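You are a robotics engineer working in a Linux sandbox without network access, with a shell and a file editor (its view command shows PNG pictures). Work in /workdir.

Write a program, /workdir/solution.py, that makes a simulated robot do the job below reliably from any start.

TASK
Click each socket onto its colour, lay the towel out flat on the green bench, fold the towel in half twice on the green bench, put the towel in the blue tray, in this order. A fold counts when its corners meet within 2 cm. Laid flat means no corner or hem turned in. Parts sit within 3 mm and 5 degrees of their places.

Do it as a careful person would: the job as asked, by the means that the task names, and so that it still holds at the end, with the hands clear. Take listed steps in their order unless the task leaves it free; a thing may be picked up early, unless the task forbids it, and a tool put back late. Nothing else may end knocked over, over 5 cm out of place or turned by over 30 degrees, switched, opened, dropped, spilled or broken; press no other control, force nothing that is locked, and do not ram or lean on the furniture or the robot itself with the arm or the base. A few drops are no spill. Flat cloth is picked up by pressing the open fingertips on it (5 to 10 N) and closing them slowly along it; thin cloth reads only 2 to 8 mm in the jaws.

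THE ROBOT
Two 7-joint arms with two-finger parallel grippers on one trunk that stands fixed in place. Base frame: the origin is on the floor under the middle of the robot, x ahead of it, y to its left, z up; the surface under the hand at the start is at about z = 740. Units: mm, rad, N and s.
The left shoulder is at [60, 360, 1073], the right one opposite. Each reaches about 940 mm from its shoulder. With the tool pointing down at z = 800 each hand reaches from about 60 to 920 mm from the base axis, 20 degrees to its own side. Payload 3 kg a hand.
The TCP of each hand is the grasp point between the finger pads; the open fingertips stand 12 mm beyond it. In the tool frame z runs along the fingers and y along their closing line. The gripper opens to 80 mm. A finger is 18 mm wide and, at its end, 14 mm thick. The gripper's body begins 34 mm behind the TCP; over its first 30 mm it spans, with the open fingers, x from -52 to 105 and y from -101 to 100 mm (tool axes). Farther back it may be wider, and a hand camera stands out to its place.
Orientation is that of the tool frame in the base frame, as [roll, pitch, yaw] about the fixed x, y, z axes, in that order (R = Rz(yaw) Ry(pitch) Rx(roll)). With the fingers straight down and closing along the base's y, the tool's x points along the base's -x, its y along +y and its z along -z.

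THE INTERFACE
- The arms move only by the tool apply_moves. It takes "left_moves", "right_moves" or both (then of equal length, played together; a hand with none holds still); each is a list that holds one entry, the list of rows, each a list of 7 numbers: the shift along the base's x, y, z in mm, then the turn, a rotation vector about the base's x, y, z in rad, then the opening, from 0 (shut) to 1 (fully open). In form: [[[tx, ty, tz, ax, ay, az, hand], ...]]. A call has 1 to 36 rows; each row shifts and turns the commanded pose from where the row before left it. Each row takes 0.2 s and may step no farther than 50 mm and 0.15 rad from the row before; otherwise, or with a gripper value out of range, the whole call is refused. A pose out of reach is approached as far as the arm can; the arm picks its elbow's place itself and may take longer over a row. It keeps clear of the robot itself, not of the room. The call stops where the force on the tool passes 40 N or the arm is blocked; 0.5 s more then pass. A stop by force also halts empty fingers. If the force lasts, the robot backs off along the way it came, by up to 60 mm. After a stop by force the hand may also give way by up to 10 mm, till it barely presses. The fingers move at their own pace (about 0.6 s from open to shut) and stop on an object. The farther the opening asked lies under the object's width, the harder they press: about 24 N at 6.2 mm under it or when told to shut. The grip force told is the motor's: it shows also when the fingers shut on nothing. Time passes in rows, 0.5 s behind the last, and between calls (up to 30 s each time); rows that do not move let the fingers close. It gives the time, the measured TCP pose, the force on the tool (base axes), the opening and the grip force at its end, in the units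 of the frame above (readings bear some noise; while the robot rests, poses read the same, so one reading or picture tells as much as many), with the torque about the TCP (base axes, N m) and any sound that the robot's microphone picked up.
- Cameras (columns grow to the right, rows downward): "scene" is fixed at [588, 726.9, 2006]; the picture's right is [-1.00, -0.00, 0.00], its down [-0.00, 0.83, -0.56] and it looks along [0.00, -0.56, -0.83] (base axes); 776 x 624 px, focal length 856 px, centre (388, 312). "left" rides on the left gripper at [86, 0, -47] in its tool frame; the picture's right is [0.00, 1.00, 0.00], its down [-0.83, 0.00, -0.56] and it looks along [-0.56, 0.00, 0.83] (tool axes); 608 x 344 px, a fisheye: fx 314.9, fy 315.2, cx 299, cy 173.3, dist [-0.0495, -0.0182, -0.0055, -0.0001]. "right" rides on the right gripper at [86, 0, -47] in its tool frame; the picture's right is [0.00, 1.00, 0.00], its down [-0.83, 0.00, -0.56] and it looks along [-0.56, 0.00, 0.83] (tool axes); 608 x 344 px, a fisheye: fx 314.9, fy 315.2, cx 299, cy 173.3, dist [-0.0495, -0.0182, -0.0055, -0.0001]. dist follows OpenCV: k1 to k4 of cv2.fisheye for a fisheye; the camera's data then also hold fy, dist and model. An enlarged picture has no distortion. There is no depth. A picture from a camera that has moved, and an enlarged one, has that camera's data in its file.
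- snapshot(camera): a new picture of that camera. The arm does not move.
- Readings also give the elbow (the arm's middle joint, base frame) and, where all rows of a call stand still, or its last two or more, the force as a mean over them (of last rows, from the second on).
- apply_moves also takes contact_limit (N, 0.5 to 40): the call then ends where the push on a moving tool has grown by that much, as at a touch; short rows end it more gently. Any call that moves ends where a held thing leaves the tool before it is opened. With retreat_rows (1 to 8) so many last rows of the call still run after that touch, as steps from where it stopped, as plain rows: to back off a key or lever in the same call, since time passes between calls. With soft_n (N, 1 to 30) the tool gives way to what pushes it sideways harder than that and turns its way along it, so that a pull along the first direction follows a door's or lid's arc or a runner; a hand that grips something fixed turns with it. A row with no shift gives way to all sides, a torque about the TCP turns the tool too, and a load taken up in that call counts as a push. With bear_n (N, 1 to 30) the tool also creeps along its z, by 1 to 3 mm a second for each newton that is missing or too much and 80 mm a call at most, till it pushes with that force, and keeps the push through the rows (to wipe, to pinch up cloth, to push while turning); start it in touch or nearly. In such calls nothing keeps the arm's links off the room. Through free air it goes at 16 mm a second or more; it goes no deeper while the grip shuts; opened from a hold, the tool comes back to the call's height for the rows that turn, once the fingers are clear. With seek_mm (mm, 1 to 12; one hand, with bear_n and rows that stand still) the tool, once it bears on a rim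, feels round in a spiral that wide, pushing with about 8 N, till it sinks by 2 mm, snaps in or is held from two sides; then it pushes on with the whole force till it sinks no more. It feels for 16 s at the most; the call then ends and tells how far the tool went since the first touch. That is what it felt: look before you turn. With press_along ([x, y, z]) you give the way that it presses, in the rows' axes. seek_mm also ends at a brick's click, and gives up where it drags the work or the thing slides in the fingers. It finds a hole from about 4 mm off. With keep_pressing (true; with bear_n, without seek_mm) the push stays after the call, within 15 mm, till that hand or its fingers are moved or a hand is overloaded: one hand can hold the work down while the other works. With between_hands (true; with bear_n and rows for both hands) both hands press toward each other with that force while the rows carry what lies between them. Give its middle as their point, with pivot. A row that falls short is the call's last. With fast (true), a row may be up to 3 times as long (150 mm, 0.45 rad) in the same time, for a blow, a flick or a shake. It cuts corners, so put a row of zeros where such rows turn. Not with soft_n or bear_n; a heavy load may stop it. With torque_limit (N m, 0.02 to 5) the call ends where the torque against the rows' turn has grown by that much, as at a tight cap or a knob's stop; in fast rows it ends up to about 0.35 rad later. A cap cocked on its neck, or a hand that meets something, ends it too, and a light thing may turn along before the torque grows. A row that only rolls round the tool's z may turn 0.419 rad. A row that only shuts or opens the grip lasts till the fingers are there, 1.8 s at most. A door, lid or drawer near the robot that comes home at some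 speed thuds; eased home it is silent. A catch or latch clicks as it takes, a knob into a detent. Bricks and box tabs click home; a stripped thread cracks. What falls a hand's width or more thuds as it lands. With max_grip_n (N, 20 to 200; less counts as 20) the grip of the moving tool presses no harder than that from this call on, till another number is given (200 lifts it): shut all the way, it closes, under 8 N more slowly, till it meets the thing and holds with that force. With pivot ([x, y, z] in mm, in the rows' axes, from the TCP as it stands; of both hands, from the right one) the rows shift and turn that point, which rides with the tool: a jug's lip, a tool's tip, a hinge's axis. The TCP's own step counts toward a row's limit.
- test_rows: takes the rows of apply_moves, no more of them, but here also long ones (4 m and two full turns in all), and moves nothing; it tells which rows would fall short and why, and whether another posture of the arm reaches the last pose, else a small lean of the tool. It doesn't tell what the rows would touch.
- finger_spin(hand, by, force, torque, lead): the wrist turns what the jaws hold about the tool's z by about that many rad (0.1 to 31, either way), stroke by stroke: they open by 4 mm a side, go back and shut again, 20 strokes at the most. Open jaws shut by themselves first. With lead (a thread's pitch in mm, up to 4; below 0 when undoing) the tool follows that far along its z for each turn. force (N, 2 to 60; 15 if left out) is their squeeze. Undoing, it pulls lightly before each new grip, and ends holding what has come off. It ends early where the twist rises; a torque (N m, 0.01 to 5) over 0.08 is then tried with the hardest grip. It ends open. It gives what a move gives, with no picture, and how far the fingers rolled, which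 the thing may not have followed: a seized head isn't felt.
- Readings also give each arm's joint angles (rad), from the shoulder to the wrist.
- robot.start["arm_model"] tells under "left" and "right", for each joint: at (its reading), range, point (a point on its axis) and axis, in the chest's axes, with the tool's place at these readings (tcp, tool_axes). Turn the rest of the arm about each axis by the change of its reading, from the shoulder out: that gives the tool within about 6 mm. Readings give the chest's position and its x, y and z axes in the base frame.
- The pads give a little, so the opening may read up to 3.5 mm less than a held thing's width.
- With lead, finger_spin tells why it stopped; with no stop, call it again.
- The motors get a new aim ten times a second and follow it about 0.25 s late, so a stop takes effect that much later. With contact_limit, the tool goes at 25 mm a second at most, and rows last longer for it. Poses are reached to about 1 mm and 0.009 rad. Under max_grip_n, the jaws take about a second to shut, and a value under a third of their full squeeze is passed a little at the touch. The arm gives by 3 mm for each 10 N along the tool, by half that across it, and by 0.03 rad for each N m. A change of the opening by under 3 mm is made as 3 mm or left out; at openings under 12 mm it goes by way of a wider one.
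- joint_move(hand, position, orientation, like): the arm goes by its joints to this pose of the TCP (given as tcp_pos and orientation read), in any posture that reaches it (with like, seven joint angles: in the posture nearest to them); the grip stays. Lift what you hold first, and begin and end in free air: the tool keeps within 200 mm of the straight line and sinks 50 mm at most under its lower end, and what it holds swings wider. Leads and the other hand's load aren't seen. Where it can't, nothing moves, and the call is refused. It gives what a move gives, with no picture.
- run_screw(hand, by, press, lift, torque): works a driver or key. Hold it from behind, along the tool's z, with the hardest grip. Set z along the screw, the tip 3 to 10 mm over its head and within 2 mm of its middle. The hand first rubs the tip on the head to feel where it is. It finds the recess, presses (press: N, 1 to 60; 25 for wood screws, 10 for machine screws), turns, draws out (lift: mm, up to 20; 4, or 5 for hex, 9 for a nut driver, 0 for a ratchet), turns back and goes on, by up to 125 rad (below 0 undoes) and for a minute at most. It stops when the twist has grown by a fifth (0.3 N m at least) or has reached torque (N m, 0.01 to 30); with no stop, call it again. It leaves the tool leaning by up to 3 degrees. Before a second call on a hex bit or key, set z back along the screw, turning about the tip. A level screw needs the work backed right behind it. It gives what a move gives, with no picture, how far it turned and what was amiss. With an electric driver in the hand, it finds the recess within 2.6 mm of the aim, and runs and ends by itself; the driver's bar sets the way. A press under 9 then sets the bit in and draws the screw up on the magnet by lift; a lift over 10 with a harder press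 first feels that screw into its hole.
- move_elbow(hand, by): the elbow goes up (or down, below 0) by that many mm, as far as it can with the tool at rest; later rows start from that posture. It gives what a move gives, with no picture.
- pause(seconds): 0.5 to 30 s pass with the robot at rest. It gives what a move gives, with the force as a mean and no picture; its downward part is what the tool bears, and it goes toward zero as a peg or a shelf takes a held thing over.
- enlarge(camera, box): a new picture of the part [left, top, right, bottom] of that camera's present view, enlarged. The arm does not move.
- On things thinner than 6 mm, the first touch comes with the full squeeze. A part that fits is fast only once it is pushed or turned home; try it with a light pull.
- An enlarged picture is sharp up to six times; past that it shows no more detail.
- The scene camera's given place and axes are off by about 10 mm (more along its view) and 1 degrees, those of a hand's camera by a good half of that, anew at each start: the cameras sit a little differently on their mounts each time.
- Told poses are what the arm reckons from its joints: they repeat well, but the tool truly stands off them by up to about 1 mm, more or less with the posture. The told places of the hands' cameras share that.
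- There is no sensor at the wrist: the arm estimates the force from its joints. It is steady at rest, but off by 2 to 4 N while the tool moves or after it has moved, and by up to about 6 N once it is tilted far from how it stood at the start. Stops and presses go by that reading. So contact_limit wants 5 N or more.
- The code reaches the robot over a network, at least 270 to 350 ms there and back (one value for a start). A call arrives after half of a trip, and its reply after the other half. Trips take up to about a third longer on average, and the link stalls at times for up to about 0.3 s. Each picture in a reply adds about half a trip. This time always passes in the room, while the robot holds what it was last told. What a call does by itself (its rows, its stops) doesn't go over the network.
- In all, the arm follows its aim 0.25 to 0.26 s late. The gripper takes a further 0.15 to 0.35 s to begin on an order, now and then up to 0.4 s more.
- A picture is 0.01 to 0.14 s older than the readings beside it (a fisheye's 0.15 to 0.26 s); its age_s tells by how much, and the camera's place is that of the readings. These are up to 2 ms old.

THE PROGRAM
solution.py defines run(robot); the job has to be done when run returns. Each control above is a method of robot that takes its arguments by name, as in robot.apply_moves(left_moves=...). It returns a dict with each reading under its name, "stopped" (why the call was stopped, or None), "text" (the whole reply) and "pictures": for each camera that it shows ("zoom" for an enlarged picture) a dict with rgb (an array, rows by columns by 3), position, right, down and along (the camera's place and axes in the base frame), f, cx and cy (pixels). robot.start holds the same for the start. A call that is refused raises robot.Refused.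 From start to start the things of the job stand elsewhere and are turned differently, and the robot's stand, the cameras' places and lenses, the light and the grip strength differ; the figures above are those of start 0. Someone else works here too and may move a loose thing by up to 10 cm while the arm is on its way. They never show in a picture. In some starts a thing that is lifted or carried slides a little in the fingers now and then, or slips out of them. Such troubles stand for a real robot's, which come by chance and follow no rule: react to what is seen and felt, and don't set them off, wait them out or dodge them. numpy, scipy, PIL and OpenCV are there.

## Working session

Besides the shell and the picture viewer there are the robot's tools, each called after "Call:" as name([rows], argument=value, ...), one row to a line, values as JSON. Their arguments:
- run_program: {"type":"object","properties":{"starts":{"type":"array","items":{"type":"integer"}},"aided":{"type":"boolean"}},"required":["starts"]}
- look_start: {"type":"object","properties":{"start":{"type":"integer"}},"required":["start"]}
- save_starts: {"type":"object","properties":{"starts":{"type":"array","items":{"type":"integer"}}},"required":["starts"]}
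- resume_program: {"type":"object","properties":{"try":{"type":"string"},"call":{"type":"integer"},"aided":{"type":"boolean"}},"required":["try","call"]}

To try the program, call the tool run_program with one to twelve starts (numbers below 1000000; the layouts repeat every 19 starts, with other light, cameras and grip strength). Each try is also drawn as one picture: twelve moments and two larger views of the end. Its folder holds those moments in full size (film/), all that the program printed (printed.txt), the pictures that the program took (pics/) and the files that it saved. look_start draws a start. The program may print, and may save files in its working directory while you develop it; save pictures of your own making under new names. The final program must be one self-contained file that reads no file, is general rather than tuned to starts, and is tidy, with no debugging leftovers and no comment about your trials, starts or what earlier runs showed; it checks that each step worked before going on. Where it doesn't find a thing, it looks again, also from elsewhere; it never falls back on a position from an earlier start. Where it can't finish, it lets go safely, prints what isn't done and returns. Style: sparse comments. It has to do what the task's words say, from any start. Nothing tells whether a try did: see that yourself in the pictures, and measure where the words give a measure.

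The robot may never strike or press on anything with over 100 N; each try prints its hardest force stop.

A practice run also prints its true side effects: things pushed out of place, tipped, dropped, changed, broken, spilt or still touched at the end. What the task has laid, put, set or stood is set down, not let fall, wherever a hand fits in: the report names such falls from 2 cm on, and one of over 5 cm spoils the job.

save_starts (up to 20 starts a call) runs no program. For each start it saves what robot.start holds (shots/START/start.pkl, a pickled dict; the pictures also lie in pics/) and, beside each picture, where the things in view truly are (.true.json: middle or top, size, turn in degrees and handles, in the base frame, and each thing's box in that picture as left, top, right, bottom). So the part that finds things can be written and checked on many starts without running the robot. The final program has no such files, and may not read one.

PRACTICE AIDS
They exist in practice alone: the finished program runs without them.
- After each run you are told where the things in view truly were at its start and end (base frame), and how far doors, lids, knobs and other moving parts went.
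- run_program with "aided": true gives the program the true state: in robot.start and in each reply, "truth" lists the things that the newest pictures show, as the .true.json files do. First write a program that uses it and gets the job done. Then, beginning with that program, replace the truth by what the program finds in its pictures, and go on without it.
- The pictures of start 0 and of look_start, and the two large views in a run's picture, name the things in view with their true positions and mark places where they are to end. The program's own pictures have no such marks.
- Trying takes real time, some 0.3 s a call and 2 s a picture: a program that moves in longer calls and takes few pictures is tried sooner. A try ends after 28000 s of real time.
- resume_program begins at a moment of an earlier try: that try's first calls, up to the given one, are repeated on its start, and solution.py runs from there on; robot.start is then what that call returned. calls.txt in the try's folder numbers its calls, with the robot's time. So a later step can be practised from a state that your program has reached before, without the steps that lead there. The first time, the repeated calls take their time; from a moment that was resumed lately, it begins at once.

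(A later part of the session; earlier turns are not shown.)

```bash
cd /workdir; cat src/75_tray.py; cat src/80_towel_job.py
```

```text
# ---------------------------------------------------------------- the tray

TRAY = np.array([130.0, 130.0])
RIM = BENCH + 30


class Tray:
    """The tray, which the right hand slides aside for the towel's sake and later back."""

    def __init__(self, arms):
        self.arms = arms
        self.place = None
        self.moved, self.turned = np.zeros(2), 0.0

    def overlook(self, xy, yaw=0.9, pitch=0.4, radius=520):
        arms = self.arms
        p, axes = arms.viewpoint("right", at(xy, BENCH), yaw, pitch, 430)
        arms.move({"right": [(at(arms.tcp("right"), max(arms.tcp("right")[2], BENCH + 150)),), (p, axes, 80)]})
        return arms.look("right", at(xy, BENCH), radius)

    def find(self, xy):
        for shift in ((0, 0), (0, -200), (200, 0), (0, 300)):
            spot = np.array(xy) + shift
            for _ in range(3):
                view = self.overlook(spot)
                grid = Grid(spot - 420, spot + 420, 3.0)
                rgb, free = view.flatten(grid, RIM)
                place, score = grid.find_rectangle((likeness(rgb, 5) - bench_likeness(rgb)) * free, TRAY,
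                                                   np.radians(np.arange(-45, 45, 1.0)))
                note("tray", place.middle, place.angle * 57.3, score)
                if score < 0.22:
                    break
                if norm(place.middle - spot) < 90 and score > 0.35:
                    self.place = place
                    return view
                spot = place.middle
        raise Trouble("the tray was not found")

    def has_strayed(self, views, grid):
        """Whether the pictures show much of the tray's blue away from its place."""
        maps = [view.flatten(grid, BENCH + 5) for view in views]
        blue = sum(likeness(rgb, 5) * free for rgb, free in maps) / (sum(free for _, free in maps) + 0.3)
        return ((blue > 0.6) & (self.place.outside(grid.xy) > 20)).sum() * grid.cell ** 2 > 3000

    def slide(self, shift, turn):
        """Slides it, then looks how far it went; tries again if that is not near enough."""
        arms = self.arms
        goal = self.moved + shift, self.turned + turn
        for _ in range(4):
            shift, turn, before = goal[0] - self.moved, goal[1] - self.turned, self.place
            if norm(shift) < 15 and abs(turn) < 0.12:
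                return
            try:
                held = self.pull(shift, turn)
            except Trouble as trouble:
                note("TROUBLE", trouble)
                held = False
            arms.grip(["right"], [26])
            arms.rise("right", RIM + 100)
            self.find(before.middle + held * shift)
            arms.straighten("right")
            if held:
                self.moved = self.moved + self.place.middle - before.middle
                self.turned += turn + wrap(4 * (self.place.angle - before.angle - turn)) / 4
        raise Trouble("the tray could not be slid into place")

    def pull(self, shift, turn):
        """Takes the tray by a wall and pulls it along; tells whether the wall was in the fingers."""
        arms, place = self.arms, self.place
        paths = []
        for normal, side in product(np.r_[place.axes.T, -place.axes.T], (1, -1)):
            arm, yaw = at(normal * (TRAY[0] - 2), 0), heading(normal) + side * np.pi / 2
            paths.append([(at(place.middle + t * shift, RIM - 6) + rot(t * t * turn * UP) @ arm, tool(yaw + t * t * turn))
                          for t in np.linspace(0, 1, 6)])
        path = min(paths, key=lambda path: max(abs(skeleton("right", *pose)[1] - 500) / 50
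                                               + wrist_angle("right", pose[0], lean_and_yaw("right", *pose)[3])[1] for pose in path))
        p, axes = path[0]
        arms.go("right", (p + 120 * UP, axes, 26), (p + 30 * UP,))
        if arms.move({"right": (p,)}, step=5, contact_limit=9):
            return False
        arms.grip(["right"], [0] * 3)
        note("wall", arms.width("right"))
        if arms.width("right") < 0.8:
            return False
        arms.move({"right": [(p + UP, axes) for p, axes in path[1:]]}, step=15)
        return True


# ---------------------------------------------------------------- spreading and folding the towel

TOUCH = BENCH + 14
HOVER = BENCH + 75
HANG = BENCH + 385
FOLD_HANG = BENCH + 205
HELD, HELD_DOUBLE, HELD_PACKET = (0.8, 24), (3.3, 9), (2.5, 24)
PINCH, WIDE_PINCH, SCOOP = 42, 52, 80
INSET, TENT = 15, 64
FIRST_LAY, SECOND_LAY = way(np.radians(235)), way(np.radians(-50))


def arc_course(centre, lay):
    """Points and headings along which a hanging fold is laid down round a centre."""
    start = centre - 121 * lay
    return [(at(start, FOLD_HANG), heading(lay))] + [
        (at(start + 196 * lay * np.sin(t) ** 1.18, TOUCH + 13 + 157 * max(np.cos(t), 0) ** 1.18), heading(lay))
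        for t in np.linspace(0, np.pi / 2, 11)]


def edge_course(start, lay):
    """The same for a fold that is first drawn in over the bench's edge, which keeps its ends from turning under."""
    low, turn = BENCH + 140, heading(lay)
    bend = [start + [115, 0] + 126 * np.array([np.sin(abs(a)), np.sign(a) * (1 - np.cos(a))]) for a in np.linspace(0, turn, 6)]
    return ([(at(start, FOLD_HANG), 0), (at(start, low - 30), 0)]
            + [(at(xy, low - 15 * t), t * turn) for xy, t in zip(bend, np.linspace(0, 1, 6))]
            + [(at(bend[-1] + 150 * lay, TOUCH + 13), turn)])


def lay_path(end, ahead, height=HANG):
    """The way along which the hanging towel is drawn down, so that its hem trails and it has no slack."""
    knee = at(end - 315 * ahead, height - 50)
    return [at(end - 425 * ahead, height), *np.linspace(knee, at(end, TOUCH + 13), 6)]


def ease(station):
    return {hand: eased(hand, *pose) for hand, pose in station.items()}


class TowelJob:
    """A station is a dict of (position, axes) for the hands at work."""

    def __init__(self, arms, rail, board):
        self.arms, self.tray = arms, Tray(arms)
        self.left_out = [rail.outline(10), board.outline(10)]
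        self.left_limit = np.r_[rail.outline(), board.outline()][:, 1].min()
        sockets = [Socket(c, rail.seat(c), rail.up).hull(2) for c in range(8)]
        self.fixtures = np.concatenate(sockets + [np.linspace(rail.hull()[:4], rail.hull()[4:], 40).reshape(-1, 3),
                                                  board.rim(BOARD)])
        self.near_edge = 315.0
        self.slack = self.wariness = 0.0
        self.tried, self.doubted = [], np.zeros(2)
        self.chance = np.random.default_rng(0)

    @property
    def middle(self):
        return np.array([max(self.near_edge + 212, 540), self.left_limit - 262])

    def run(self):
        self.make_room()
        for attempt in count():
            self.slack = max(attempt - 2, 0)
            try:
                return self.put_in_tray(self.snug(self.fold_again(self.fold_once(self.lay_flat(afresh=attempt > 0)))))
            except Trouble as trouble:
                note("TROUBLE", trouble)
                self.let_go()
                if self.arms.clock > GIVE_UP:
                    raise

    # -- looking

    def make_room(self):
        """Measures the bench, and slides the tray aside and square to it."""
        views = self.views_round(self.middle, 480)
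        grid = Grid([100, self.left_limit - 480], [700, self.left_limit - 30], 2.0)
        maps = [view.flatten(grid, BENCH) for view in views]
        top = np.all([(np.maximum(bench_likeness(rgb), cloth_evidence(rgb)) > 0.4) | (free < 0.9) for rgb, free in maps], axis=0)
        self.near_edge = grid.xy[np.cumsum(top.mean(1) - 0.35).argmin(), 0, 0] + 2
        self.left_out.append(Rectangle((self.near_edge - 495, 0), 0, (500, 1500)).outline())
        note("bench", self.near_edge, self.left_limit)
        self.clear_tray((520, self.left_limit - 520))

    def clear_tray(self, xy):
        self.arms.park("left")
        self.tray.find(xy)
        place = self.tray.place
        shift = np.array([self.middle[0] + 20, min(self.left_limit - 645, place.middle[1])]) - place.middle
        if abs(shift[0]) > 60 or shift[1] < -15 or abs(place.angle) > 0.15:
            self.tray.slide(shift, -place.angle)

    def views_round(self, middle, radius):
        arms, views = self.arms, []
        for far in HANDS:
            goals = {}
            for hand in HANDS:
                p, axes = arms.viewpoint(hand, at(middle, BENCH), -SIDE[hand] * (2.36 if hand == far else 0.9), 0, 500)
                goals[hand] = [(at(arms.tcp(hand), max(arms.tcp(hand)[2], BENCH + 120)),), (p, axes, 80)]
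            arms.move(goals)
            views += [arms.look(hand, at(middle, BENCH), radius) for hand in HANDS]
        for hand in HANDS:
            arms.straighten(hand)
        return views

    def survey(self):
        for shift, radius in (((0, 0), 350), ((0, -150), 520), ((60, 150), 520)):
            views = self.views_round(self.middle + shift, radius)
            if self.tray.has_strayed(views, Grid(self.middle - 240, self.middle + 240, 4.0)):
                note("STRAYED")
                self.clear_tray(self.tray.place.middle)
                views = self.views_round(self.middle + shift, radius)
            towel = Towel(views, self.middle + shift, self.left_out)
            note("STATE", towel.share, truth(self, towel), *([towel.lengths, towel.gaps, towel.astray, towel.curls] if towel.share > 0.05 else []))
            if towel.share > 0.1:
                return towel
        raise Trouble("the towel was not found")

    # -- planning

    def possible(self, *stations, opening=50):
        """Whether the arms can take these stations, clear of each other and of the things about."""
        obstacles = np.r_[self.fixtures, self.tray.place.rim(RIM)] + 8 * UP
        for station in stations:
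            for hand, (p, axes) in station.items():
                if (not in_reach(hand, p, axes) or wrist_angle(hand, p, lean_and_yaw(hand, p, axes)[3])[1] > 2.6
                        or p[2] < HOVER and min(clearance(p + 8 * UP, axes, o, obstacles) for o in (0, opening / 2, opening)) < 7):
                    return False
            if len(station) == 2 and arms_apart(station) < (25 + self.wariness if station["left"][0][2] < HOVER else 8):
                return False
        return True

    def pressing(self, hand, xy, yaw, opening, pitch=0.0):
        """A pose with both fingertips on the cloth, leaning about their line if the arm needs it; or None."""
        poses = ((at(xy, TOUCH + 9 * abs(pitch + lean)), tool(yaw, pitch + lean)) for lean in (0, 0.12, -0.12, 0.25, -0.25))
        return next((pose for pose in poses if self.possible({hand: pose}, opening=opening)), None)

    def within_bounds(self, corners, overhang=0.0):
        rim = np.linspace(corners, np.roll(corners, 1, 0), 12).reshape(-1, 2)
        return (corners[:, 0].min() > self.near_edge + 5 - overhang and corners[:, 1].max() < self.left_limit - 8
                and self.tray.place.outside(rim).min() > 5)

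    # -- handling cloth

    def follow(self, *stations, step=45.0, **options):
        return self.arms.move({hand: [station[hand] for station in stations] for hand in stations[0]}, step, **options)

    def holding(self, widths=HELD):
        return [hand for hand in HANDS if self.arms.opening[hand] < 1 and widths[0] < self.arms.width(hand) < widths[1]]

    def carry(self, *stations, step=25.0):
        for _ in range(3):
            stopped = self.follow(*map(ease, stations), step=step)
            if len(self.holding()) < len(stations[0]):
                raise Trouble("the towel slipped out of the fingers")
            misses = [max(norm(self.arms.tcp(hand) - p) for hand, (p, _) in station.items()) for station in stations]
            if stopped or misses[-1] < 25:
                break
            stations = stations[int(np.argmin(misses)):]
        if stopped or misses[-1] >= 25:
            raise Trouble("a hand did not get through with the towel")

    def hover(self, station, opening):
        """Brings the hands over a station, each from its own side; a hand that is not needed keeps away."""
        arms, goals = self.arms, {}
        for hand in HANDS:
            here, side = arms.tcp(hand), SIDE[hand]
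            p, axes = station.get(hand, (at((400, 560 * side), 0), tool()))
            wide = at((p[0], side * max(side * p[1], side * self.middle[1] + 200)), BENCH + (150 if hand in station else 330))
            if len(station) == 1 and hand in station and norm(here[:2] - p[:2]) < 400 and here[2] < BENCH + 200:
                wide = at((here + p) / 2, HOVER + 30)
            goals[hand] = [(at(here, max(here[2], HOVER + 30)),), (*eased(hand, wide, axes), opening),
                           eased(hand, at(p, HOVER) if hand in station else wide, axes)]
        arms.travel(goals)

    def touch(self, station, opening):
        self.arms.travel({hand: [(p + 12 * UP, axes, opening)] for hand, (p, axes) in station.items()}, step=25)
        self.arms.move({hand: (p + UP,) for hand, (p, _) in station.items()}, step=5, contact_limit=9)

    def withdraw(self, hands):
        arms = self.arms
        apart = np.array([0, 50.0, 0]) * (len(hands) == 2)
        high = {hand: at(arms.tcp(hand), max(arms.tcp(hand)[2], HOVER + 15)) for hand in hands}
        arms.move({hand: [eased(hand, q, arms.pose(hand)[1]) for q in (p, p + SIDE[hand] * apart + 20 * UP)]
                   for hand, p in high.items()}, step=30)

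    def pinch(self, station, opening, tries=3, widths=HELD):
        """Closes fingertips that touch the cloth; a hand that gets no proper pleat tries wider."""
        arms = self.arms
        for more in range(tries):
            wide = min(opening + 8 * more, 80)
            if more:
                for hand in set(station) & set(self.holding()):
                    arms.grip([hand], np.arange(12, opening - 8, 8))
                arms.move({hand: [(at(p, TOUCH + 20),), (None, None, wide), ()] for hand, (p, _) in station.items()})
                self.touch(station, wide)
            arms.grip(station, [wide, *np.arange(wide, 0, -8), 0, 0, 0], bear_n=7 + more)
            self.tighten(station)
            note("pinched", [arms.width(hand) for hand in station])
            station = {hand: pose for hand, pose in station.items() if hand not in self.holding(widths)}
            if not station:
                return
        raise Trouble("the fingers missed the towel")

    def tighten(self, hands):
        """Fingers that close slowly on cloth may stop before they press; those are shut anew."""
        for openings, limit in (([0] * 4, 60), ([13, 0, 0], 200)):
            slack = [hand for hand in hands if self.arms.now[hand + "_grip_force"] < 12]
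            if slack:
                self.arms.grip(slack, openings, max_grip_n=limit)

    def release(self, hands, ahead, stroke=False):
        """Opens the fingers and takes them up, out of the pleat's way; or first strokes a hem that lies back on top."""
        self.arms.grip(hands, [30])
< truncated lines 304-456 >
...p, tool())} for p in lay_path(self.middle + 235 * ahead, ahead, HANG + 70)]
            if self.possible(*map(ease, down)):
                break
        here, axes = arms.pose(hand)
        self.carry({hand: (at(here, max(here[2], BENCH + 300)), tool(lean_and_yaw(hand, here, axes)[3]))}, *down, step=35)
        self.release([hand], ahead)

    def drag(self, towel, shift):
        """Presses on the towel, well forward on the line that its rear end is to follow, and slides it."""
        ahead = unit(shift)
        rear = towel.outline[towel.outline @ ahead < (towel.outline @ ahead).min() + 10].mean(0)
        spots = towel.grid.xy[cv2.erode(np.uint8(towel.mask), disc(14)) > 0][::97]
        for xy in spots[np.argsort(2 * np.abs((spots - rear) @ across(ahead)) - np.minimum((spots - rear) @ ahead, 300))]:
            for hand, turn in product(sorted(HANDS, key=lambda h: -SIDE[h] * xy[1]), (0, np.pi)):
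                end = self.pressing(hand, xy + shift, heading(shift) + turn, 30)
                station = end and {hand: (at(xy, end[0][2]), end[1])}
                if end and self.possible(station, opening=30):
                    note("## drag", hand, xy, shift)
                    self.hover(station, 30)
                    self.touch(station, 30)
                    return self.rub({hand: shift})
        raise Trouble("the towel is out of reach")

    def rub(self, shifts):
        """Presses the touching fingertips on the cloth and shifts them along the bench."""
        rows = int(max(map(norm, shifts.values())) / 10) + 3
        self.arms.play({hand: [[*share * shift, 0, 0, 0, 0, self.arms.opening[hand] / 80] for share in [0, 0] + [1 / rows] * rows]
                        for hand, shift in shifts.items()}, bear_n=5)
        self.withdraw(shifts)

    def stretch(self, towel, k):
        """Presses near both ends of a side and draws them apart, which pulls out a ridge; tells whether it could."""
        ends = towel.corners[[k, (k + 1) % 4]]
        outs = unit(ends - ends[::-1])
        pull = (TOWEL + 2 - towel.lengths[k]) / 2 + 5
        for inside, order, *turns in product((70, 120, 170, 220), ((0, 1), (1, 0)), (np.pi, 0), (np.pi, 0)):
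            station = {hand: self.pressing(hand, ends[n] - inside * towel.normals[k] - 20 * outs[n], heading(outs[n]) + turn, 50)
                       for hand, n, turn in zip(HANDS, order, turns)}
            if None not in station.values() and station["left"][0][1] > station["right"][0][1] - 60 and arms_apart(station) > 45:
                note("## stretch", k, inside, towel.lengths[k])
                self.hover(station, 50)
                self.touch(station, 50)
                self.rub({hand: pull * outs[n] for hand, n in zip(HANDS, order)})
                return True
        return False

    def sweep(self, towel, k):
        """Strokes a corner outward with one hand while the other holds the towel down; tells whether it could."""
        arms, corner = self.arms, towel.corners[k]
        out = unit(towel.normals[k] + towel.normals[k - 1])
        for short, hand in product((8, 25), sorted(HANDS, key=lambda h: -SIDE[h] * out[1])):
            other = other_hand(hand)
            start = corner - (2 * towel.gaps[k] + 25) * out
            ends = [self.pressing(hand, corner - short * out, yaw, 10) for yaw in (heading(out), heading(-out), bearing(hand, corner))]
            anchors = [self.pressing(other, towel.middle - 40 * out + [0, aside * SIDE[other]], 0, 10) for aside in (0, 50, 100, 130)]
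            plans = (({hand: (at(start, end[0][2]), end[1]), other: anchor}, end) for anchor, end in product(anchors, ends) if end and anchor)
            station, end = next((plan for plan in plans if self.possible(plan[0], opening=10)
                                 and min(arms_apart(plan[0]), arms_apart({**plan[0], hand: plan[1]})) > 60 + self.wariness), (None, None))
            if station:
                break
        else:
            return False
        note("## sweep", hand, corner, towel.gaps[k])
        self.hover(station, 0)
        self.touch(station, 0)
        arms.grip([other], [0] * 3, bear_n=10, keep_pressing=True)
        arms.grip([hand], [0] * 2, bear_n=3)
        z = arms.tcp(hand)[2] + 2
        arms.move({hand: [(at(arms.tcp(hand), z),), (at(end[0], z),)]}, step=6)
        arms.grip([hand], [0] * 6, bear_n=8)
        self.withdraw(HANDS)
        return True

    # -- folding

    def fold_stations(self, station, facing, course):
        """The stations that lift the cloth by its middle line, so that the halves hang together, and take it along a course.

        The half that looks toward facing comes to lie beneath, with the fold ahead.
        """
        if None in station.values():
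            raise Trouble("the towel lies out of reach")
        middle = sum(p for p, _ in station.values())[:2] / 2
        course = [(p, wrap(angle - heading(facing))) for p, angle in course]
        swing = [(at(middle + t * (course[0][0][:2] - middle), FOLD_HANG), t * course[0][1]) for t in np.linspace(0, 1, 8)]
        stations = [{hand: (point + rot(turn * UP) @ at(p[:2] - middle + 2 * unit(p[:2] - middle), 0), rot(turn * UP) @ axes)
                     for hand, (p, axes) in station.items()} for point, turn in swing + course[1:]]
        if not self.possible(station, *map(ease, stations[::2] + stations[-1:])):
            raise Trouble("the towel lies where it cannot be folded")
        return stations

    def reach_unmoved(self, towel, station, opening):
        """Brings the hands over a station; tells whether the towel still lies there as it did."""
        self.hover(station, opening)
        confirmed = norm(towel.middle - self.doubted) < 3
        if confirmed or all(towel.still_at(self.arms.look(hand, at(p, CLOTH), 60), p[:2]) for hand, (p, _) in station.items()):
            return True
        note("MOVED")
        self.doubted = towel.middle
        self.withdraw(station)
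        return False

    def on_hem(self, hand, towel, side, inside, lean=0.0):
        """A pose that pinches a pleat square to a side, at its middle."""
        out = towel.normals[side % 4]
        return self.pressing(hand, towel.on_side(side) - inside * out, heading(-out), 60, -lean)

    def fold_once(self, towel):
        for _ in range(3):
            near = towel.facing([-1, 0])
            station = {hand: self.on_hem(hand, towel, near - SIDE[hand], 11) for hand in HANDS}
            centre = np.array([max(self.near_edge + 222, 490), self.left_limit - 240])
            stations = self.fold_stations(station, towel.normals[near], arc_course(centre, FIRST_LAY))
            note("## fold 1")
            if self.reach_unmoved(towel, station, WIDE_PINCH):
                self.touch(station, WIDE_PINCH)
                self.pinch(station, WIDE_PINCH)
                self.carry(*stations[:8])
                self.carry(*stations[8:], step=20)
                self.release(HANDS, FIRST_LAY)
                strip = self.survey()
                if not strip.is_oblong(strip.facing(FIRST_LAY), TOWEL + 2, TOWEL / 2, 13, 17):
                    raise Trouble("the first fold is not neat")
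                return strip
            towel = self.survey()
        raise Trouble("the towel does not lie still")

    def take_both_layers(self, station, out):
        """Lifts the strip's spine till both open hems arch up together, then closes on the arch clear of the bench."""
        arms, spine, hem = self.arms, {"right": station["right"]}, station["left"][0]
        self.touch(spine, WIDE_PINCH)
        self.pinch(spine, WIDE_PINCH, widths=HELD_DOUBLE)
        p, axes = station["right"]
        self.carry({"right": (p + at(11 * out, TENT), rot(at(-0.05 * across(out), 0)) @ axes)}, step=15)
        for above in (5, 2):
            arms.go("left", (at(hem, BENCH + 55), None, 76), (hem + 20 * UP,), (hem + above * UP,), step=15)
            arms.grip(["left"], [*np.arange(76, 0, -8), 0, 0, 0])
            self.tighten(["left"])
            note("arch", arms.width("left"), arms.width("right"), above)
            if "left" in self.holding(HELD_DOUBLE):
                return
            arms.grip(["left"], [40, 76])
        raise Trouble("the fingers missed the lower layer")

    def fold_again(self, strip):
        for _ in range(3):
            spine = strip.facing(FIRST_LAY)
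            station = {"left": self.on_hem("left", strip, spine + 2, 14, 0.2), "right": self.on_hem("right", strip, spine, 13, 0.06)}
            course = edge_course(np.array([self.near_edge - 48, self.middle[1] + 137]), SECOND_LAY)
            stations = self.fold_stations(station, strip.normals[(spine + 1) % 4], course)
            note("## fold 2")
            if self.reach_unmoved(strip, station, WIDE_PINCH):
                self.take_both_layers(station, strip.normals[(spine + 2) % 4])
                self.carry(*stations[:9])
                note("hangs", [self.arms.width(hand) for hand in HANDS], truth(self))
                try:
                    self.carry(*stations[9:], step=20)
                    self.release(HANDS, SECOND_LAY)
                except Trouble:
                    self.let_go()
                return self.survey()
            strip = self.survey()
        raise Trouble("the towel does not lie still")

    # -- into the tray

    def scoop(self, station, out):
        """Takes hold of the fold: the inner finger stays put and pins the layers while the outer one sweeps them up to it."""
        arms = self.arms
        self.touch(station, SCOOP)
        arms.grip(station, [SCOOP] * 3, bear_n=9)
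        gaps = np.r_[[SCOOP] * 3, np.arange(SCOOP - 4, 8, -4), [0] * 4]
        creep = np.r_[0, 0, -np.diff(np.maximum(gaps, 6))[:-1]] / 2
        arms.play({"right": [[*-c * out, 0, 0, 0, 0, gap / 80] for c, gap in zip(creep, gaps)]}, bear_n=9)
        self.tighten(station)
        note("spine", arms.width("right"))
        if self.holding(HELD_PACKET):
            return True
        arms.grip(station, [12, 30])
        self.withdraw(station)
        return False

    def take_fold(self, packet, shortest):
        """Takes the second fold toward its closed end, where the layers cannot slide on each other.

        Gives the way out of the fold and how far from its middle it is held.
        """
        arms, tray = self.arms, self.tray
        for beyond, aside in ((11, -46), (15, -39), (7, -53), (18, -46)):
            if not self.is_neat(packet, shortest):
                raise Trouble("the second fold is not neat")
            arms.park("left")
            tray.find(tray.place.middle)
            k = packet.facing(SECOND_LAY)
            out = packet.normals[k]
            axes = rot(at(0.04 * across(out), 0)) @ tool(heading(out) + np.pi / 2)
            station = {"right": (at(packet.on_side(k) - (SCOOP / 2 - beyond) * out + aside * across(out), TOUCH), axes)}
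            note("## tow")
            if self.reach_unmoved(packet, station, SCOOP) and self.scoop(station, out):
                return out, aside
            packet = self.survey()
        raise Trouble("the folded towel could not be taken")

    def snug(self, packet):
        """Draws the folded towel a little way by its fold, which pulls the slack out of the bottom layer."""
        out, _ = self.take_fold(packet, TOWEL / 2 - 17)
        p = self.arms.tcp("right")
        self.carry(*({"right": (p + at(along * out, height), tool(heading(out) + np.pi / 2))} for along, height in ((30, 7), (50, 10))))
        self.stroke_out(out)
        return self.survey()

    def stroke_out(self, ahead):
        """Lets go of the fold and strokes out the pleat."""
        self.arms.grip(["right"], [30])
        self.arms.move({"right": (self.arms.tcp("right") + at(33 * ahead, 0),)}, step=10)
        self.arms.rise("right", BENCH + 120)

    def put_in_tray(self, packet):
        self.tow(*self.take_fold(packet, 135))
        self.check_in_tray()

    def trail(self, floor):
        """How far the towel reaches back from the fingers that hold it."""
        p, axes = self.arms.pose("right")
        spot = at(p + 120 * axes[:, 1], floor + 4)
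        grid = Grid(spot - 80, spot + 80, 1.0)
        rgb, free = self.arms.look("right", spot, 80).flatten(grid, spot[2])
        aside, back = np.moveaxis((grid.xy - p[:2]) @ axes[:2, :2], -1, 0)
        bare = (cloth_evidence(rgb) * free < -0.3) & (np.abs(aside) < 0.25 * back)
        return np.sort(np.where(bare, np.hypot(aside, back), 200), axis=None)[20]

    def tow(self, out, aside):
        """Tows the folded towel by its fold over the tray's rim, so that it stays flat."""
        arms, place = self.arms, self.tray.place
        into = min(np.r_[place.axes.T, -place.axes.T], key=lambda axis: axis[1])
        p, trail = arms.tcp("right"), self.trail(BENCH)
        note("trail", trail, trails(self))
        tail, stations = p[:2] - 90 * out, []
        for q in [p + at(40 * out, 7)] + [at(place.middle + along * into + 0.9 * aside * across(into), TOUCH + height)
                                          for along, height in ((-250, 25), (-175, 66), (-80, 66), (5, 42), (35, 14))]:
            for r in np.linspace(p, q, int(norm(q - p) / 20) + 2)[1:]:
                tail = r[:2] + 90 * unit(tail - r[:2])
                stations.append({"right": (r, tool(heading(r[:2] - tail) + np.pi / 2))})
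            p = q
        self.carry(*stations)
        lag = self.trail(BENCH + 4) - trail
        note("lag", lag, trails(self))
        self.stroke_out(into)
        if lag > 25 + self.slack:
            raise Trouble("a layer of the towel stayed behind")

    def is_neat(self, packet, shortest):
        """Whether the corners meet: a layer that falls short makes another stick out, and a skewed one blunts a corner."""
        if packet.share < 0.19:
            return False
        blunt = max(packet.gaps.max(), packet.astray.max()) - 0.4 * (TOWEL / 2 - 17 - shortest)
        return max(packet.lengths.max() - TOWEL / 2 - 13, shortest - packet.lengths.min(), blunt - 12) < self.slack

    def check_in_tray(self):
        """What is left of the pleat makes the towel look shorter, but no layer may stick out."""
        place = self.tray.place
        packet = Towel([self.tray.overlook(place.middle, yaw, -0.2, 240) for yaw in (0.3, 2.4)], place.middle, z=CLOTH + 5, reach=180)
        note("IN TRAY", packet.share, truth(self, packet), *([packet.lengths, packet.gaps, packet.astray, place.outside(packet.outline).max()] if packet.share > 0.05 else []))
        if (packet.share < 0.17 or packet.lengths.min() < 125 or packet.lengths.max() > TOWEL / 2 + 26 + self.slack
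                or place.outside(packet.outline).max() > 0):
            raise Trouble("the towel does not lie neatly in the tray")

    def return_tray(self):
        if self.tray.place:
            self.arms.park("left")
            self.tray.find(self.tray.place.middle)
            self.tray.slide(-self.tray.moved, -self.tray.turned)
```

```bash
cd /workdir; cat src/60_socket_job.py
```

```text
# ---------------------------------------------------------------- clicking the sockets on

GRIP_HEIGHT = 22.0
CARRY = PAD_LEVEL + LENGTH + 40
PRESS = 27.0
FEW_STANCES = ((0, 0.1, 330), (0, 0, 160), (-0.9, -0.2, 240), (-1.7, 0.3, 180), (-1.4, 0.1, 350))
MANY_STANCES = ((0, 0, 360), (0.7, 0.5, 260), (0.8, 0, 135), (0, 0, 135), (-0.8, 0, 135), (-1.6, 0, 135),
                (-2.3, 0, 135), (-1.57, 0.55, 260), (-1.2, 0, 360))


class SocketJob:
    def __init__(self, arms):
        self.arms = arms
        self.hand = self.main_hand = self.rail = self.board = None
        self.loose, self.seated, self.perched = {}, set(), set()
        self.mistaken = []

    def run(self):
        self.calibrate()
        tries = np.zeros(8)
        for _ in range(20):
            if self.arms.clock > GIVE_UP / 2:
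                break
            try:
                self.survey()
                if len(self.seated) == 8:
                    return
                for colour in sorted(self.perched):
                    self.press_home(colour)
                while self.loose:
                    colour = min(self.loose, key=lambda c: (tries[c] + self.loose[c].delay(), -self.rail.seat(c)[0]))
                    tries[colour] += 1
                    if tries[colour] > 14:
                        raise Trouble("a socket will not go on")
                    self.handle(self.loose[colour])
            except Trouble as trouble:
                note("TROUBLE", trouble)
                self.let_go()
        self.survey()
        if len(self.seated) < 8:
            raise Trouble("sockets not clicked on: " + ", ".join(COLOURS[c] for c in range(8) if c not in self.seated))

    # -- looking

    def find_rail(self):
        arms = self.arms
        for ahead, aside in ((0, 0), (220, 0), (100, 200), (100, -150)):
            arms.move({h: [(at(arms.tcp(h), max(arms.tcp(h)[2], BENCH + 150)),),
                           (at((430 + ahead, (280 + aside) * SIDE[h]), BENCH + 360), tool(0, 0.35), 80)] for h in HANDS})
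            views = [arms.look(h, at(arms.tcp(h) + [90, 0, 0], BENCH), 300) for h in HANDS]
            self.rail, pads = spot_rail(views, Grid([200, -750], [1100, 750], 3.0), np.radians(np.arange(0, 360, 2.0)))
            note("spotted", self.rail.p, pads)
            if pads > 3.8:
                self.hand = self.main_hand = self.main_hand or ("left" if self.rail.p[1] > -100 else "right")
                self.find_board(views)
                return
        raise Trouble("the socket rail was not found")

    def find_board(self, views):
        grid = Grid(self.rail.p - 420, self.rail.p + 420, 3.0)
        evidence = seen = 0
        for view in views:
            rgb, free = view.flatten(grid, BOARD)
            hue, sat, val = hue_sat_val(rgb)
            wood = ramp(np.abs(hue - 38), 16, 10) * ramp(sat, 0.28, 0.36)
            evidence += (np.maximum(ramp(sat, 0.24, 0.17), wood) * ramp(val, 0.2, 0.3) - bench_likeness(rgb)) * free
            seen += free
        evidence = evidence / np.maximum(seen, 1) * ~grid.paint(self.rail.outline(3))
        self.board, score = grid.find_rectangle(evidence, np.array([170.0, 90.0]), np.radians(np.arange(-45, 46, 1.5)))
        note("board", self.board.middle, self.board.angle * 57.3, score)

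    def views_of(self, hand, point, stances, breadth=0.6, offsets=((0, 0, 0),)):
        """Pictures of a place from several (yaw, pitch, distance) stances."""
        views = []
        for yaw, pitch, distance in stances:
            p, axes = self.arms.viewpoint(hand, point, yaw * SIDE[hand], pitch, distance)
            here = self.arms.tcp(hand)
            self.arms.move({hand: [(at(here, max(here[2], CARRY)),), (at(p, max(p[2], CARRY)), axes), (p,)]})
            views += [self.arms.look(hand, point + offset, breadth * distance) for offset in offsets]
        return views

    def calibrate(self):
        """Works out how the hand cameras truly sit, from pictures of the rail; it has to lie still meanwhile."""
        arms = self.arms
        for _ in range(3):
            arms.mounts.update({hand: np.zeros(6) for hand in HANDS})
            self.find_rail()
            views = []
            for hand in sorted(HANDS, key=lambda h: h == self.hand):
                arms.park(other_hand(hand))
                views += self.views_of(hand, self.rail.p, MANY_STANCES if hand == self.hand else FEW_STANCES)
            self.rail, agree = fit_rail(views, self.rail, [30, 30, 10, 0.3, 0.3, 0.3], (4, 4, 2, 1, 1), arms.mounts)
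            if self.rail.up[2] > 0.9997 and abs(self.rail.p[2] - PAD_LEVEL) < 5:
                self.rail.p[2] = PAD_LEVEL
                self.rail, agree = fit_rail(views, self.rail, [30, 30, 0.02, 0.3, 0.3, 0.3], (2, 1, 1), arms.mounts)
            worst = min(rail_match([view], [self.rail])[0] for view in views)
            note("rail", self.rail.p, self.rail.up * 57.3, agree, *[arms.mounts[h] * [1, 1, 1, 57, 57, 57] for h in HANDS], worst)
            if agree > 1500 and worst > 0.35:
                return
        if agree < 1000:
            raise Trouble("the cameras could not be checked against the rail")

    def on_stud(self, colour, height=0.0):
        return Socket(colour, self.rail.seat(colour) + height * self.rail.up, self.rail.up)

    def track_rail(self, views, afresh=False, held=None):
        """Fits the rail to pictures, leaving out what the sockets hide; tells whether it is plainly there.

        Afresh, it may lie anywhere near and at another tilt; otherwise it has only slid a little.
        """
        rail = self.rail
        if afresh:
            grid = Grid(rail.p - 320, rail.p + 320, 2.0)
            seen, _ = spot_rail(views, grid, heading(rail.axes[:, 0]) + np.radians(np.arange(-60, 61)))
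            rails = [rail, match_rail(views, rail, 6, False), match_rail(views, seen, 15, True)]
            rail = rails[(rail_match(views, rails) + [0.06, 0.04, 0]).argmax()]
        saved = [view.free.copy() for view in views]
        for view in views:
            for socket in [Socket(c, rail.seat(c), rail.up) for c in self.seated | self.perched] + ([held] if held else []):
                view.hide(socket.hull(1.5))
        if afresh:
            rail, agree = fit_rail(views, rail, [9, 9, 3, 0.2, 0.2, 0.1], (3, 3, 2, 1))
            if rail.up[2] > 0.9997 and abs(rail.p[2] - PAD_LEVEL) < 3:
                level = Rail(at(rail.p, PAD_LEVEL), rot([0, 0, heading(rail.axes[:, 0])]))
                rail, agree = fit_rail(views, level, [9, 9, 0.02, 1e-4, 1e-4, 0.1], (2, 1))
        else:
            rail, agree = fit_rail(views, match_rail(views, rail, 8, False), [5, 5, 0.02, 1e-4, 1e-4, 0.01], (3, 1.5, 1))
        match = rail_match(views, [rail])[0]
        for view, free in zip(views, saved):
            view.free = free
        note("track", rail.p - self.rail.p, rail.up * 57.3, agree, match)
        if agree > 14 * len(views) and match > 0.55:
            self.rail = rail
            return True
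        return False

    def survey(self):
        """Finds the rail, the board and every socket afresh."""
        self.use(self.main_hand)
        for turn in (0, 0.3, -0.3):
            middle = at((2 * self.board.middle + self.rail.p[:2]) / 3 + [0, 30 * SIDE[self.hand]], BOARD)
            stances = [(yaw + turn, 0.05, 350) for yaw in (0, -0.8, -1.57)]
            views = self.views_of(self.hand, middle, stances, 0.47, ((-105, 0, 0), (105, 0, 0)))
            if self.track_rail(views, afresh=True):
                break
            self.find_rail()
            self.arms.park(other_hand(self.hand))
        else:
            raise Trouble("the socket rail was lost")
        self.arms.straighten(self.hand)
        self.find_board(views)
        before, self.loose, self.seated, self.perched = self.loose, {}, set(), set()
        for colour in range(8):
            self.judge(views, colour)
        self.find_loose(views, Grid(middle - 330, middle + 330, 1.5))
        self.find_stacked(views, [*{**before, **self.loose}.values(), *map(self.on_stud, self.seated)])
        for offset in ((0, 250), (250, 100), (0, -300), (250, -200), (250, 350), (-150, 0)):
            if self.missing():
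                centre = middle + [offset[0], offset[1] * SIDE[self.hand], 0]
                views = self.views_of(self.hand, centre, ((0, 0, 350), (-0.9, 0, 350)), 0.47, ((-105, 0, 0), (105, 0, 0)))
                self.find_loose(views, Grid(centre - 280, centre + 280, 1.5))
        if self.missing():
            views = self.views_of(self.hand, self.rail.p, stances, 0.3, ((-85, 0, 0), (85, 0, 0)))
            self.hide_fitted(views)
            for colour in self.missing():
                self.pick_likeliest(views, colour, self.rail.place([[x, 0, 0] for x in (STUDS[colour], *range(-150, 151, 30))]), True)

    def missing(self):
        return sorted(set(range(8)) - self.seated - self.perched - set(self.loose))

    def judge(self, views, colour):
        """Notes whether a socket is clicked on its stud, only perched on it, or not there."""
        middles = np.array([self.on_stud(colour, h).middle for h in np.arange(-4, 13, 0.5)])
        socket = best_socket(views, colour, middles, self.rail.up[None], 0.5)
        height = (socket.foot - self.rail.seat(colour)) @ self.rail.up
        note("judge", COLOURS[colour], height, socket.score)
        self.seated.discard(colour)
        self.perched.discard(colour)
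        if socket.score > LIKELY:
            (self.seated if height < 2.2 else self.perched).add(colour)

    def hide_fitted(self, views):
        for view in views:
            for colour in self.seated | self.perched:
                view.hide(self.on_stud(colour).hull(1))
            view.fields.clear()

    def find_loose(self, views, grid):
        for view in views:
            view.hide(self.rail.hull())
        self.hide_fitted(views)
        for colour in self.missing():
            allowed = ~grid.paint(self.rail.outline(3))
            for socket in self.loose.values():
                allowed &= np.linalg.norm(grid.xy - socket.middle[:2], axis=2) > 20
            peaks = [grid.peaks(hint * allowed, 7, 25) for hint in socket_hints(views, grid, colour)]
            self.pick_likeliest(views, colour, [xy for rank in zip_longest(*peaks) for xy in rank if xy is not None])

    def find_stacked(self, views, bases):
        """A socket that slips out of the fingers can come to rest on top of another."""
        for base in bases:
            for colour in self.missing() if base.stands else ():
                socket = socket_near(views, colour, base.foot, [base.foot[2] + LENGTH], mistaken=self.mistaken)
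                note("stacked", COLOURS[colour], socket.foot, socket.axis, socket.score)
                if socket.score > CERTAIN - 0.05:
                    self.loose[colour] = socket

    def pick_likeliest(self, views, colour, spots, on_rail=False):
        best = Socket(colour, np.zeros(3), UP)
        for rank, xy in enumerate(spots):
            if best.score < (CERTAIN if rank < 4 or on_rail else LIKELY + 0.1):
                socket = socket_near(views, colour, xy, [xy[2]] if on_rail else self.grounds(xy), on_rail, self.mistaken)
                socket.score -= 0.08 * (not socket.stands)
                best = max(best, socket, key=lambda s: s.score)
        note("found", COLOURS[colour], best.foot, best.axis, best.score, on_rail)
        if best.score > LIKELY:
            self.loose[colour] = best

    def grounds(self, xy):
        outside = self.board.outside(xy)
        return [BOARD] * int(outside < 20) + [BENCH] * int(outside > -20)

    # -- planning

    def obstacles(self, without):
        board = Grid(self.board.middle - 200, self.board.middle + 200, 5.0).points(BOARD).reshape(-1, 3)
        rail = self.rail.place([[x, y, 0 if y else STUD_HEIGHT] for x in np.linspace(-1, 1, 67) * RAIL[0]
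                                for y in (-RAIL[1], -12, 0, 12, RAIL[1])])
        sockets = [s for s in self.loose.values() if s.colour != without] + [self.on_stud(c) for c in self.seated | self.perched]
        rims = [np.linspace(s.hull()[::2], s.hull()[1::2], 5).reshape(-1, 3) for s in sockets]
        return np.concatenate([board[self.board.outside(board) < 0] - 2.5 * UP, rail] + rims)

    def grasps(self, hand, socket, others, to_stand):
        """Poses in which to take a socket, the most direct first: so as to stand it up, or else to lay it elsewhere."""
        options = []
        if abs(socket.axis[2]) > 0.7:
            if socket.stands != to_stand:
                return []
            pitches = (0, 0.3, -0.3, 0.55, -0.55) if socket.stands else (-0.6,)
            for yaw, pitch, higher in product(np.arange(-np.pi, np.pi, 0.15), pitches, (0, 4)):
                cost = 0.6 * abs(wrap(yaw + 0.3 * SIDE[hand])) + 0.3 * higher + 8 * abs(pitch) + 2 * (pitch != 0)
                options.append((cost, socket.middle + (GRIP_HEIGHT - LENGTH / 2 + higher) * UP, tool(yaw, pitch)))
        else:
            slanted = ((-0.6, 20, np.pi), (0.87, 27, 0), (-0.45, 22, np.pi), (0.75, 28, 0))
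            steep = product((0, 0.3, -0.3), (16, 8, 24), (0, np.pi))
            for (pitch, along, turn), higher in product(slanted if to_stand else steep, (0, 2)):
                p = socket.foot + along * socket.axis + (max((17.0 if pitch else 14.5) - socket.radius, 0) + higher) * UP
                options.append((len(options) * (1 if to_stand else 0.2), p, tool(heading(socket.axis) + turn, pitch)))
            by_ends = [] if to_stand else product((0, 0.3, -0.3), (0, 4, -4), (np.pi / 2, -np.pi / 2))
            for pitch, aside, turn in by_ends:
                p = socket.middle + at(aside * across(socket.axis), max((17.0 if pitch else 14.5) - socket.radius, 0))
                options.append((len(options) * 0.2 + 5, p, tool(heading(socket.axis) + turn, pitch)))
        rated = []
        for cost, p, axes in options:
            room = clearance(p, axes, socket.span(axes[:, 1]) + 10, others[np.linalg.norm(others - p, axis=1) < 150])
            if room > 0 and wrist_angle(hand, p, lean_and_yaw(hand, p, axes)[3])[1] < 2.95:
                rated.append((cost + 2 * max(5 - room, 0), p, axes))
        return [option[1:] for option in sorted(rated, key=lambda option: option[0])]

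    def use(self, hand):
        if hand != self.hand:
            self.arms.park(self.hand)
            self.hand = hand

    def choose_grasp(self, socket):
        """The best grasp in reach; the other hand steps in where the main one has none."""
        others = self.obstacles(socket.colour)
        for to_stand, hand in product((True, False), (self.main_hand, other_hand(self.main_hand))):
            tested = []
            for p, axes in self.grasps(hand, socket, others, to_stand):
                if (len(tested) < 30 and all(norm(rotvec(axes @ other.T)) > 0.1 + 0.15 * socket.stands for other in tested)
                        and in_reach(hand, p, axes, -35)):
                    tested.append(axes)
                    self.use(hand)
                    if self.arms.reaches(hand, *self.approach(p, axes), (p,), (p - at(12 * way(bearing(hand, p)), 0),)):
                        return p, axes, to_stand
        raise Trouble(f"no way to take the {COLOURS[socket.colour]} socket")

    def approach(self, p, axes, opening=None):
        hover = p - 45 * axes[:, 2]
        high = max(hover[2], CARRY + 10)
        here = self.arms.tcp(self.hand)
        return (at(here, max(here[2], high)),), (at(hover, high), axes, opening), (hover,)

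    # -- handling

    def handle(self, socket):
        p, axes, to_stand = self.choose_grasp(socket)
        arms, hand = self.arms, self.hand
        note("##", COLOURS[socket.colour], p, lean_and_yaw(hand, p, axes), hand, to_stand)
        span = socket.span(axes[:, 1])
        opening = span + 10
        arms.go(hand, *self.approach(p, axes, opening + 20))
        seen = self.confirm(socket)
        axes = rot(turn_between(socket.axis, seen.axis)) @ axes
        p = p + seen.middle - socket.middle
        arms.go(hand, (p - 28 * axes[:, 2], axes, opening + 4), step=20)
        if arms.move({hand: [(p - 20 * axes[:, 2], None, opening), (p,)]}, step=5, contact_limit=9):
            raise Trouble("the fingers met something")
        arms.grip([hand], [0] * 3)
        if abs(arms.width(hand) - span + 0.5) > 3:
            raise Trouble("the socket is not in the fingers")
        del self.loose[socket.colour]
        p, axes = arms.pose(hand)
        axis = unit(seen.axis @ axes * ([0, 1, 0] if span == LENGTH else [1, 0, 1]))
        held = Socket(socket.colour, (seen.middle - p) @ axes * [1, 0, 1] - LENGTH / 2 * axis, axis)
        arms.go(hand, (p + 12 * UP,), (at(p, CARRY + 10),), step=30)
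        if held.axis[2] < -0.97 and hand == self.main_hand:
            self.click_on(held)
        else:
            self.set_down(held, to_stand)

    def confirm(self, socket):
        """Looks at a socket from close by, going by its edges alone: chrome mirrors the colours round it."""
        view = self.arms.look(self.hand, socket.middle, 45)
        seen = refine_socket([view], socket, 5, 0.0)
        flipped = refine_socket([view], Socket(socket.colour, socket.foot + LENGTH * socket.axis, -socket.axis), 5, 0.0)
        note("close", seen.middle - socket.middle, seen.axis, seen.score, flipped.score)
        if seen.score < max(LIKELY, flipped.score - 0.05):
            self.mistaken.append(socket)
            raise Trouble("the socket is not where it was")
        return seen

    def in_hand(self, held):
        """Looks how the held socket (given in the tool's frame) now sits in the fingers."""
        p, axes = self.arms.pose(self.hand)
        view = self.arms.look(self.hand, p + axes @ held.middle, 32)
        fits = []
        for turning in (range(1), range(-4, 5)):
            best = Socket(held.colour, p + axes @ held.foot, axes @ held.axis)
            for slide, turn, sharpness in ((1.5, 0.1, 0.7), (0.5, 0.035, 0.3)):
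                steps = np.array([best.axis * along + np.cross(best.axis, axes[:, 1]) * aside
                                  for along in range(-6, 7) for aside in (-1, 0, 1)]) * slide
                turns = np.array([rot(axes[:, 1] * k * turn) @ best.axis for k in turning])
                best = best_socket([view], held.colour, best.middle + steps, turns, sharpness)
            fits.append(best)
        # A turn between the pads hardly shows from the camera, so it has to fit far better.
        best = fits[int(fits[1].score > 1.8 * fits[0].score)]
        seen = Socket(held.colour, (best.foot - p) @ axes, best.axis @ axes, best.score)
        note("in hand", held.foot, seen.foot, seen.axis, seen.score)
        shifted = norm(seen.foot - held.foot) > 2.5 or norm(seen.axis - held.axis) > 0.09
        return seen if shifted and seen.score > LIKELY else held

    def pose_for(self, held, foot, axis, yaw):
        """The tool pose that puts the held socket's foot at a place, with its axis along the given one."""
        axes = rot(turn_between(UP, axis)) @ tool(yaw) @ rot(turn_between(held.axis, -UP))
        return foot - axes @ held.foot, axes

    def click_on(self, held):
        arms, hand, colour = self.arms, self.hand, held.colour

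        def above(height):
            return self.pose_for(held, self.on_stud(colour, height).foot, self.rail.up, self.rail_yaw())

        def offset():
            return (arms.tcp(hand) - above(0)[0]) @ self.rail.axes

        def find_stud():
            p, axes = arms.pose(hand)
            view = arms.look(hand, self.rail.seat(colour) - 15 * at(way(self.rail_yaw()), 0), 75)
            return self.track_rail([view], held=Socket(colour, p + axes @ held.foot, axes @ held.axis))

        for attempt in range(5):
            if norm(offset()[:2]) > 10:
                arms.go(hand, (at(above(50)[0], max(above(50)[0][2], CARRY + 10)), above(0)[1]), above(26))
            else:
                arms.go(hand, above(32), above(26), step=15)
            held = self.in_hand(held)
            if held.axis[2] > -0.96 or held.foot[2] < 16:
                break
            if not find_stud():
                self.refind_rail()
                continue
            for height in (6, 4.5, 3, 2):
                arms.move({hand: above(STUD_HEIGHT + height)}, step=10)
                if norm(offset()[:2]) < 0.45:
                    break
            arms.move({hand: above(-1)}, step=2, contact_limit=7)
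            snapped = self.snapped()
            note("touch at", offset())
            for seek in ({}, {"seek_mm": 4.0}, {})[attempt > 0:]:
                if not snapped:
                    arms.grip([hand], [0] * (2 if seek else 4), bear_n=PRESS if seek or offset()[2] < 8.7 else 14,
                              press_along=[float(x) for x in -self.rail.up], **seek)
                    snapped = self.snapped()
                    note("pressed to", offset(), seek, snapped)
            if offset()[2] < -2:
                arms.move({hand: (arms.tcp(hand) - offset()[2] * self.rail.up,)}, step=3)
            if not snapped:
                find_stud()
                held = self.in_hand(held)
                note("pressed at", offset())
            if snapped or norm(offset()[:2]) < 2.5 and offset()[2] < 6.5 and arms.pose(hand)[1] @ held.axis @ self.rail.up > 0.985:
                self.release(held, arms.tcp(hand) + 45 * self.rail.up)
                self.check_seat(colour)
                if colour in self.perched:
                    self.press_home(colour)
                if colour not in self.seated:
                    raise Trouble("the socket is not on its stud")
                return
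            if attempt and offset()[2] > 10.5:
                break
        arms.rise(hand, CARRY + 10)
        self.set_down(held, True)

    def rail_yaw(self):
        return wrap(2 * heading(self.rail.axes[:, 0])) / 2

    def snapped(self):
        return any(sound in str(self.arms.now.get("heard")) for sound in ("snap", "click"))

    def refind_rail(self):
        views = self.views_of(self.hand, self.rail.p, ((-1.57, 0.2, 340), (-0.7, 0, 340), (0, 0, 340)), 0.7)
        if self.track_rail(views, afresh=True):
            self.find_board(views)

    def release(self, held, clear):
        opening = held.span() + 12
        self.arms.grip([self.hand], [opening])
        self.arms.move({self.hand: (clear, None, opening)}, step=15)

    def check_seat(self, colour):
        self.arms.grip([self.hand], [60])
        view = self.arms.look(self.hand, self.on_stud(colour).middle, 70)
        self.seated.add(colour)
        self.track_rail([view])
        self.judge([view], colour)

    def press_home(self, colour):
        """Pushes a perched socket down with the shut fingertips."""
        arms, hand, up = self.arms, self.hand, self.rail.up
        axes = rot(turn_between(UP, up)) @ tool(self.rail_yaw())
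        top = self.rail.seat(colour) + (LENGTH + 12.5) * up
        arms.go(hand, *self.approach(top + 15 * up, axes, 4), (top + 15 * up,))
        arms.move({hand: (top - 2 * up,)}, step=2, contact_limit=6)
        arms.grip([hand], [4] * 8, bear_n=PRESS)
        arms.go(hand, (top + 12 * up,), (top + 25 * up,), step=4)
        self.check_seat(colour)

    def free_places(self, held, to_stand):
        """Where and how turned the held socket can be set down with room to take it again, the handiest first."""
        others = self.obstacles(held.colour)
        tall = others[others[:, 2] > BOARD]
        main, side = self.main_hand, SIDE[self.main_hand]
        best = self.rail.p[:2] + [0, 110 * side]
        spots = Grid(self.board.middle - 200, self.board.middle + 200, 20.0).xy.reshape(-1, 2)
        spots = spots[(self.board.outside(spots) < -28) & (np.linalg.norm(spots - [60, 360 * side], axis=1) > 340)]
        room = np.array([np.linalg.norm(tall[:, :2] - xy, axis=1).min() for xy in spots])
        spots = spots[np.argsort(np.linalg.norm(spots - best, axis=1) + 10 * np.maximum(55 - room, 0))]

        def suits(place, yaw):
            pose = self.pose_for(held, place.foot, place.axis, yaw)
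            if np.linalg.norm(tall - place.middle, axis=1).min() < held.radius + 16 or clearance(*pose, held.span() + 14, tall) < 4.5:
                return False
            if to_stand:
                return clearance(*pose, held.span() + 14, others) > 2
            return any(in_reach(main, *grasp, 20) for grasp in self.grasps(main, place, others, True)[:2])

        yaws = [-0.8, -1.57, 0, -2.3, 0.8, 1.57, -3.1] if held.axis[0] < 0 else [0, -1.57, 1.57, -0.8, 0.8, -2.3, -3.1]
        for yaw in np.array(yaws) * SIDE[self.hand]:
            axis = UP if to_stand else unit(at(tool(yaw) @ held.axis, 0))
            places = (Socket(held.colour, at(xy, BOARD + (LENGTH / 2 if to_stand else held.radius)) - LENGTH / 2 * axis, axis)
                      for xy in spots)
            yield from ((place, yaw) for place in islice((place for place in places if suits(place, yaw)), 0, 12, 4))

    def set_down(self, held, to_stand):
        arms, hand = self.arms, self.hand
        for place, yaw in self.free_places(held, to_stand):
            p, axes = self.pose_for(held, place.foot, place.axis, yaw)
            if arms.reaches(hand, (at(p, CARRY + 25), axes), (p,), (p - 45 * axes[:, 2],)):
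                break
        else:
            raise Trouble("no room to set a socket down")
        arms.go(hand, (at(arms.tcp(hand), CARRY + 25),), (at(p, CARRY + 25), axes))
        arms.go(hand, (p + 25 * UP, axes), (p + 12 * UP,), step=20)
        arms.move({hand: (p - 14 * UP,)}, step=2, contact_limit=5)
        note("set down", arms.tcp(hand) - p)
        self.release(held, arms.tcp(hand) - 40 * axes[:, 2] + 10 * UP)
        arms.grip([hand], [80])
        self.use(self.main_hand)
        views = self.views_of(self.hand, place.middle, ((0, 0, 210), (-1.2, 0, 210)), 0.3)
        socket = socket_near(views, held.colour, place.middle, [BOARD])
        note("stands", socket.foot, socket.axis, socket.score)
        if socket.score < LIKELY:
            raise Trouble("the socket did not stay where it was set")
        self.loose[held.colour] = socket

    def let_go(self):
        """Gets the hand empty and clear after a mishap."""
        arms, hand = self.arms, self.hand
        p, axes = arms.pose(hand)
        if arms.opening[hand] < 1 and arms.width(hand) > 8:
            arms.move({hand: (at(p, max(p[2] - 20, BENCH + 60)),)}, step=10, contact_limit=6)
            arms.move({hand: (at(p, BENCH + 12),)}, step=3, contact_limit=6)
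        arms.grip([hand], [min(max(arms.opening[hand], arms.width(hand) + 10), 80)])
        arms.move({hand: (arms.tcp(hand) - 35 * axes[:, 2],)}, step=15)
        arms.rise(hand, CARRY + 30)
        arms.grip([hand], [80])
```

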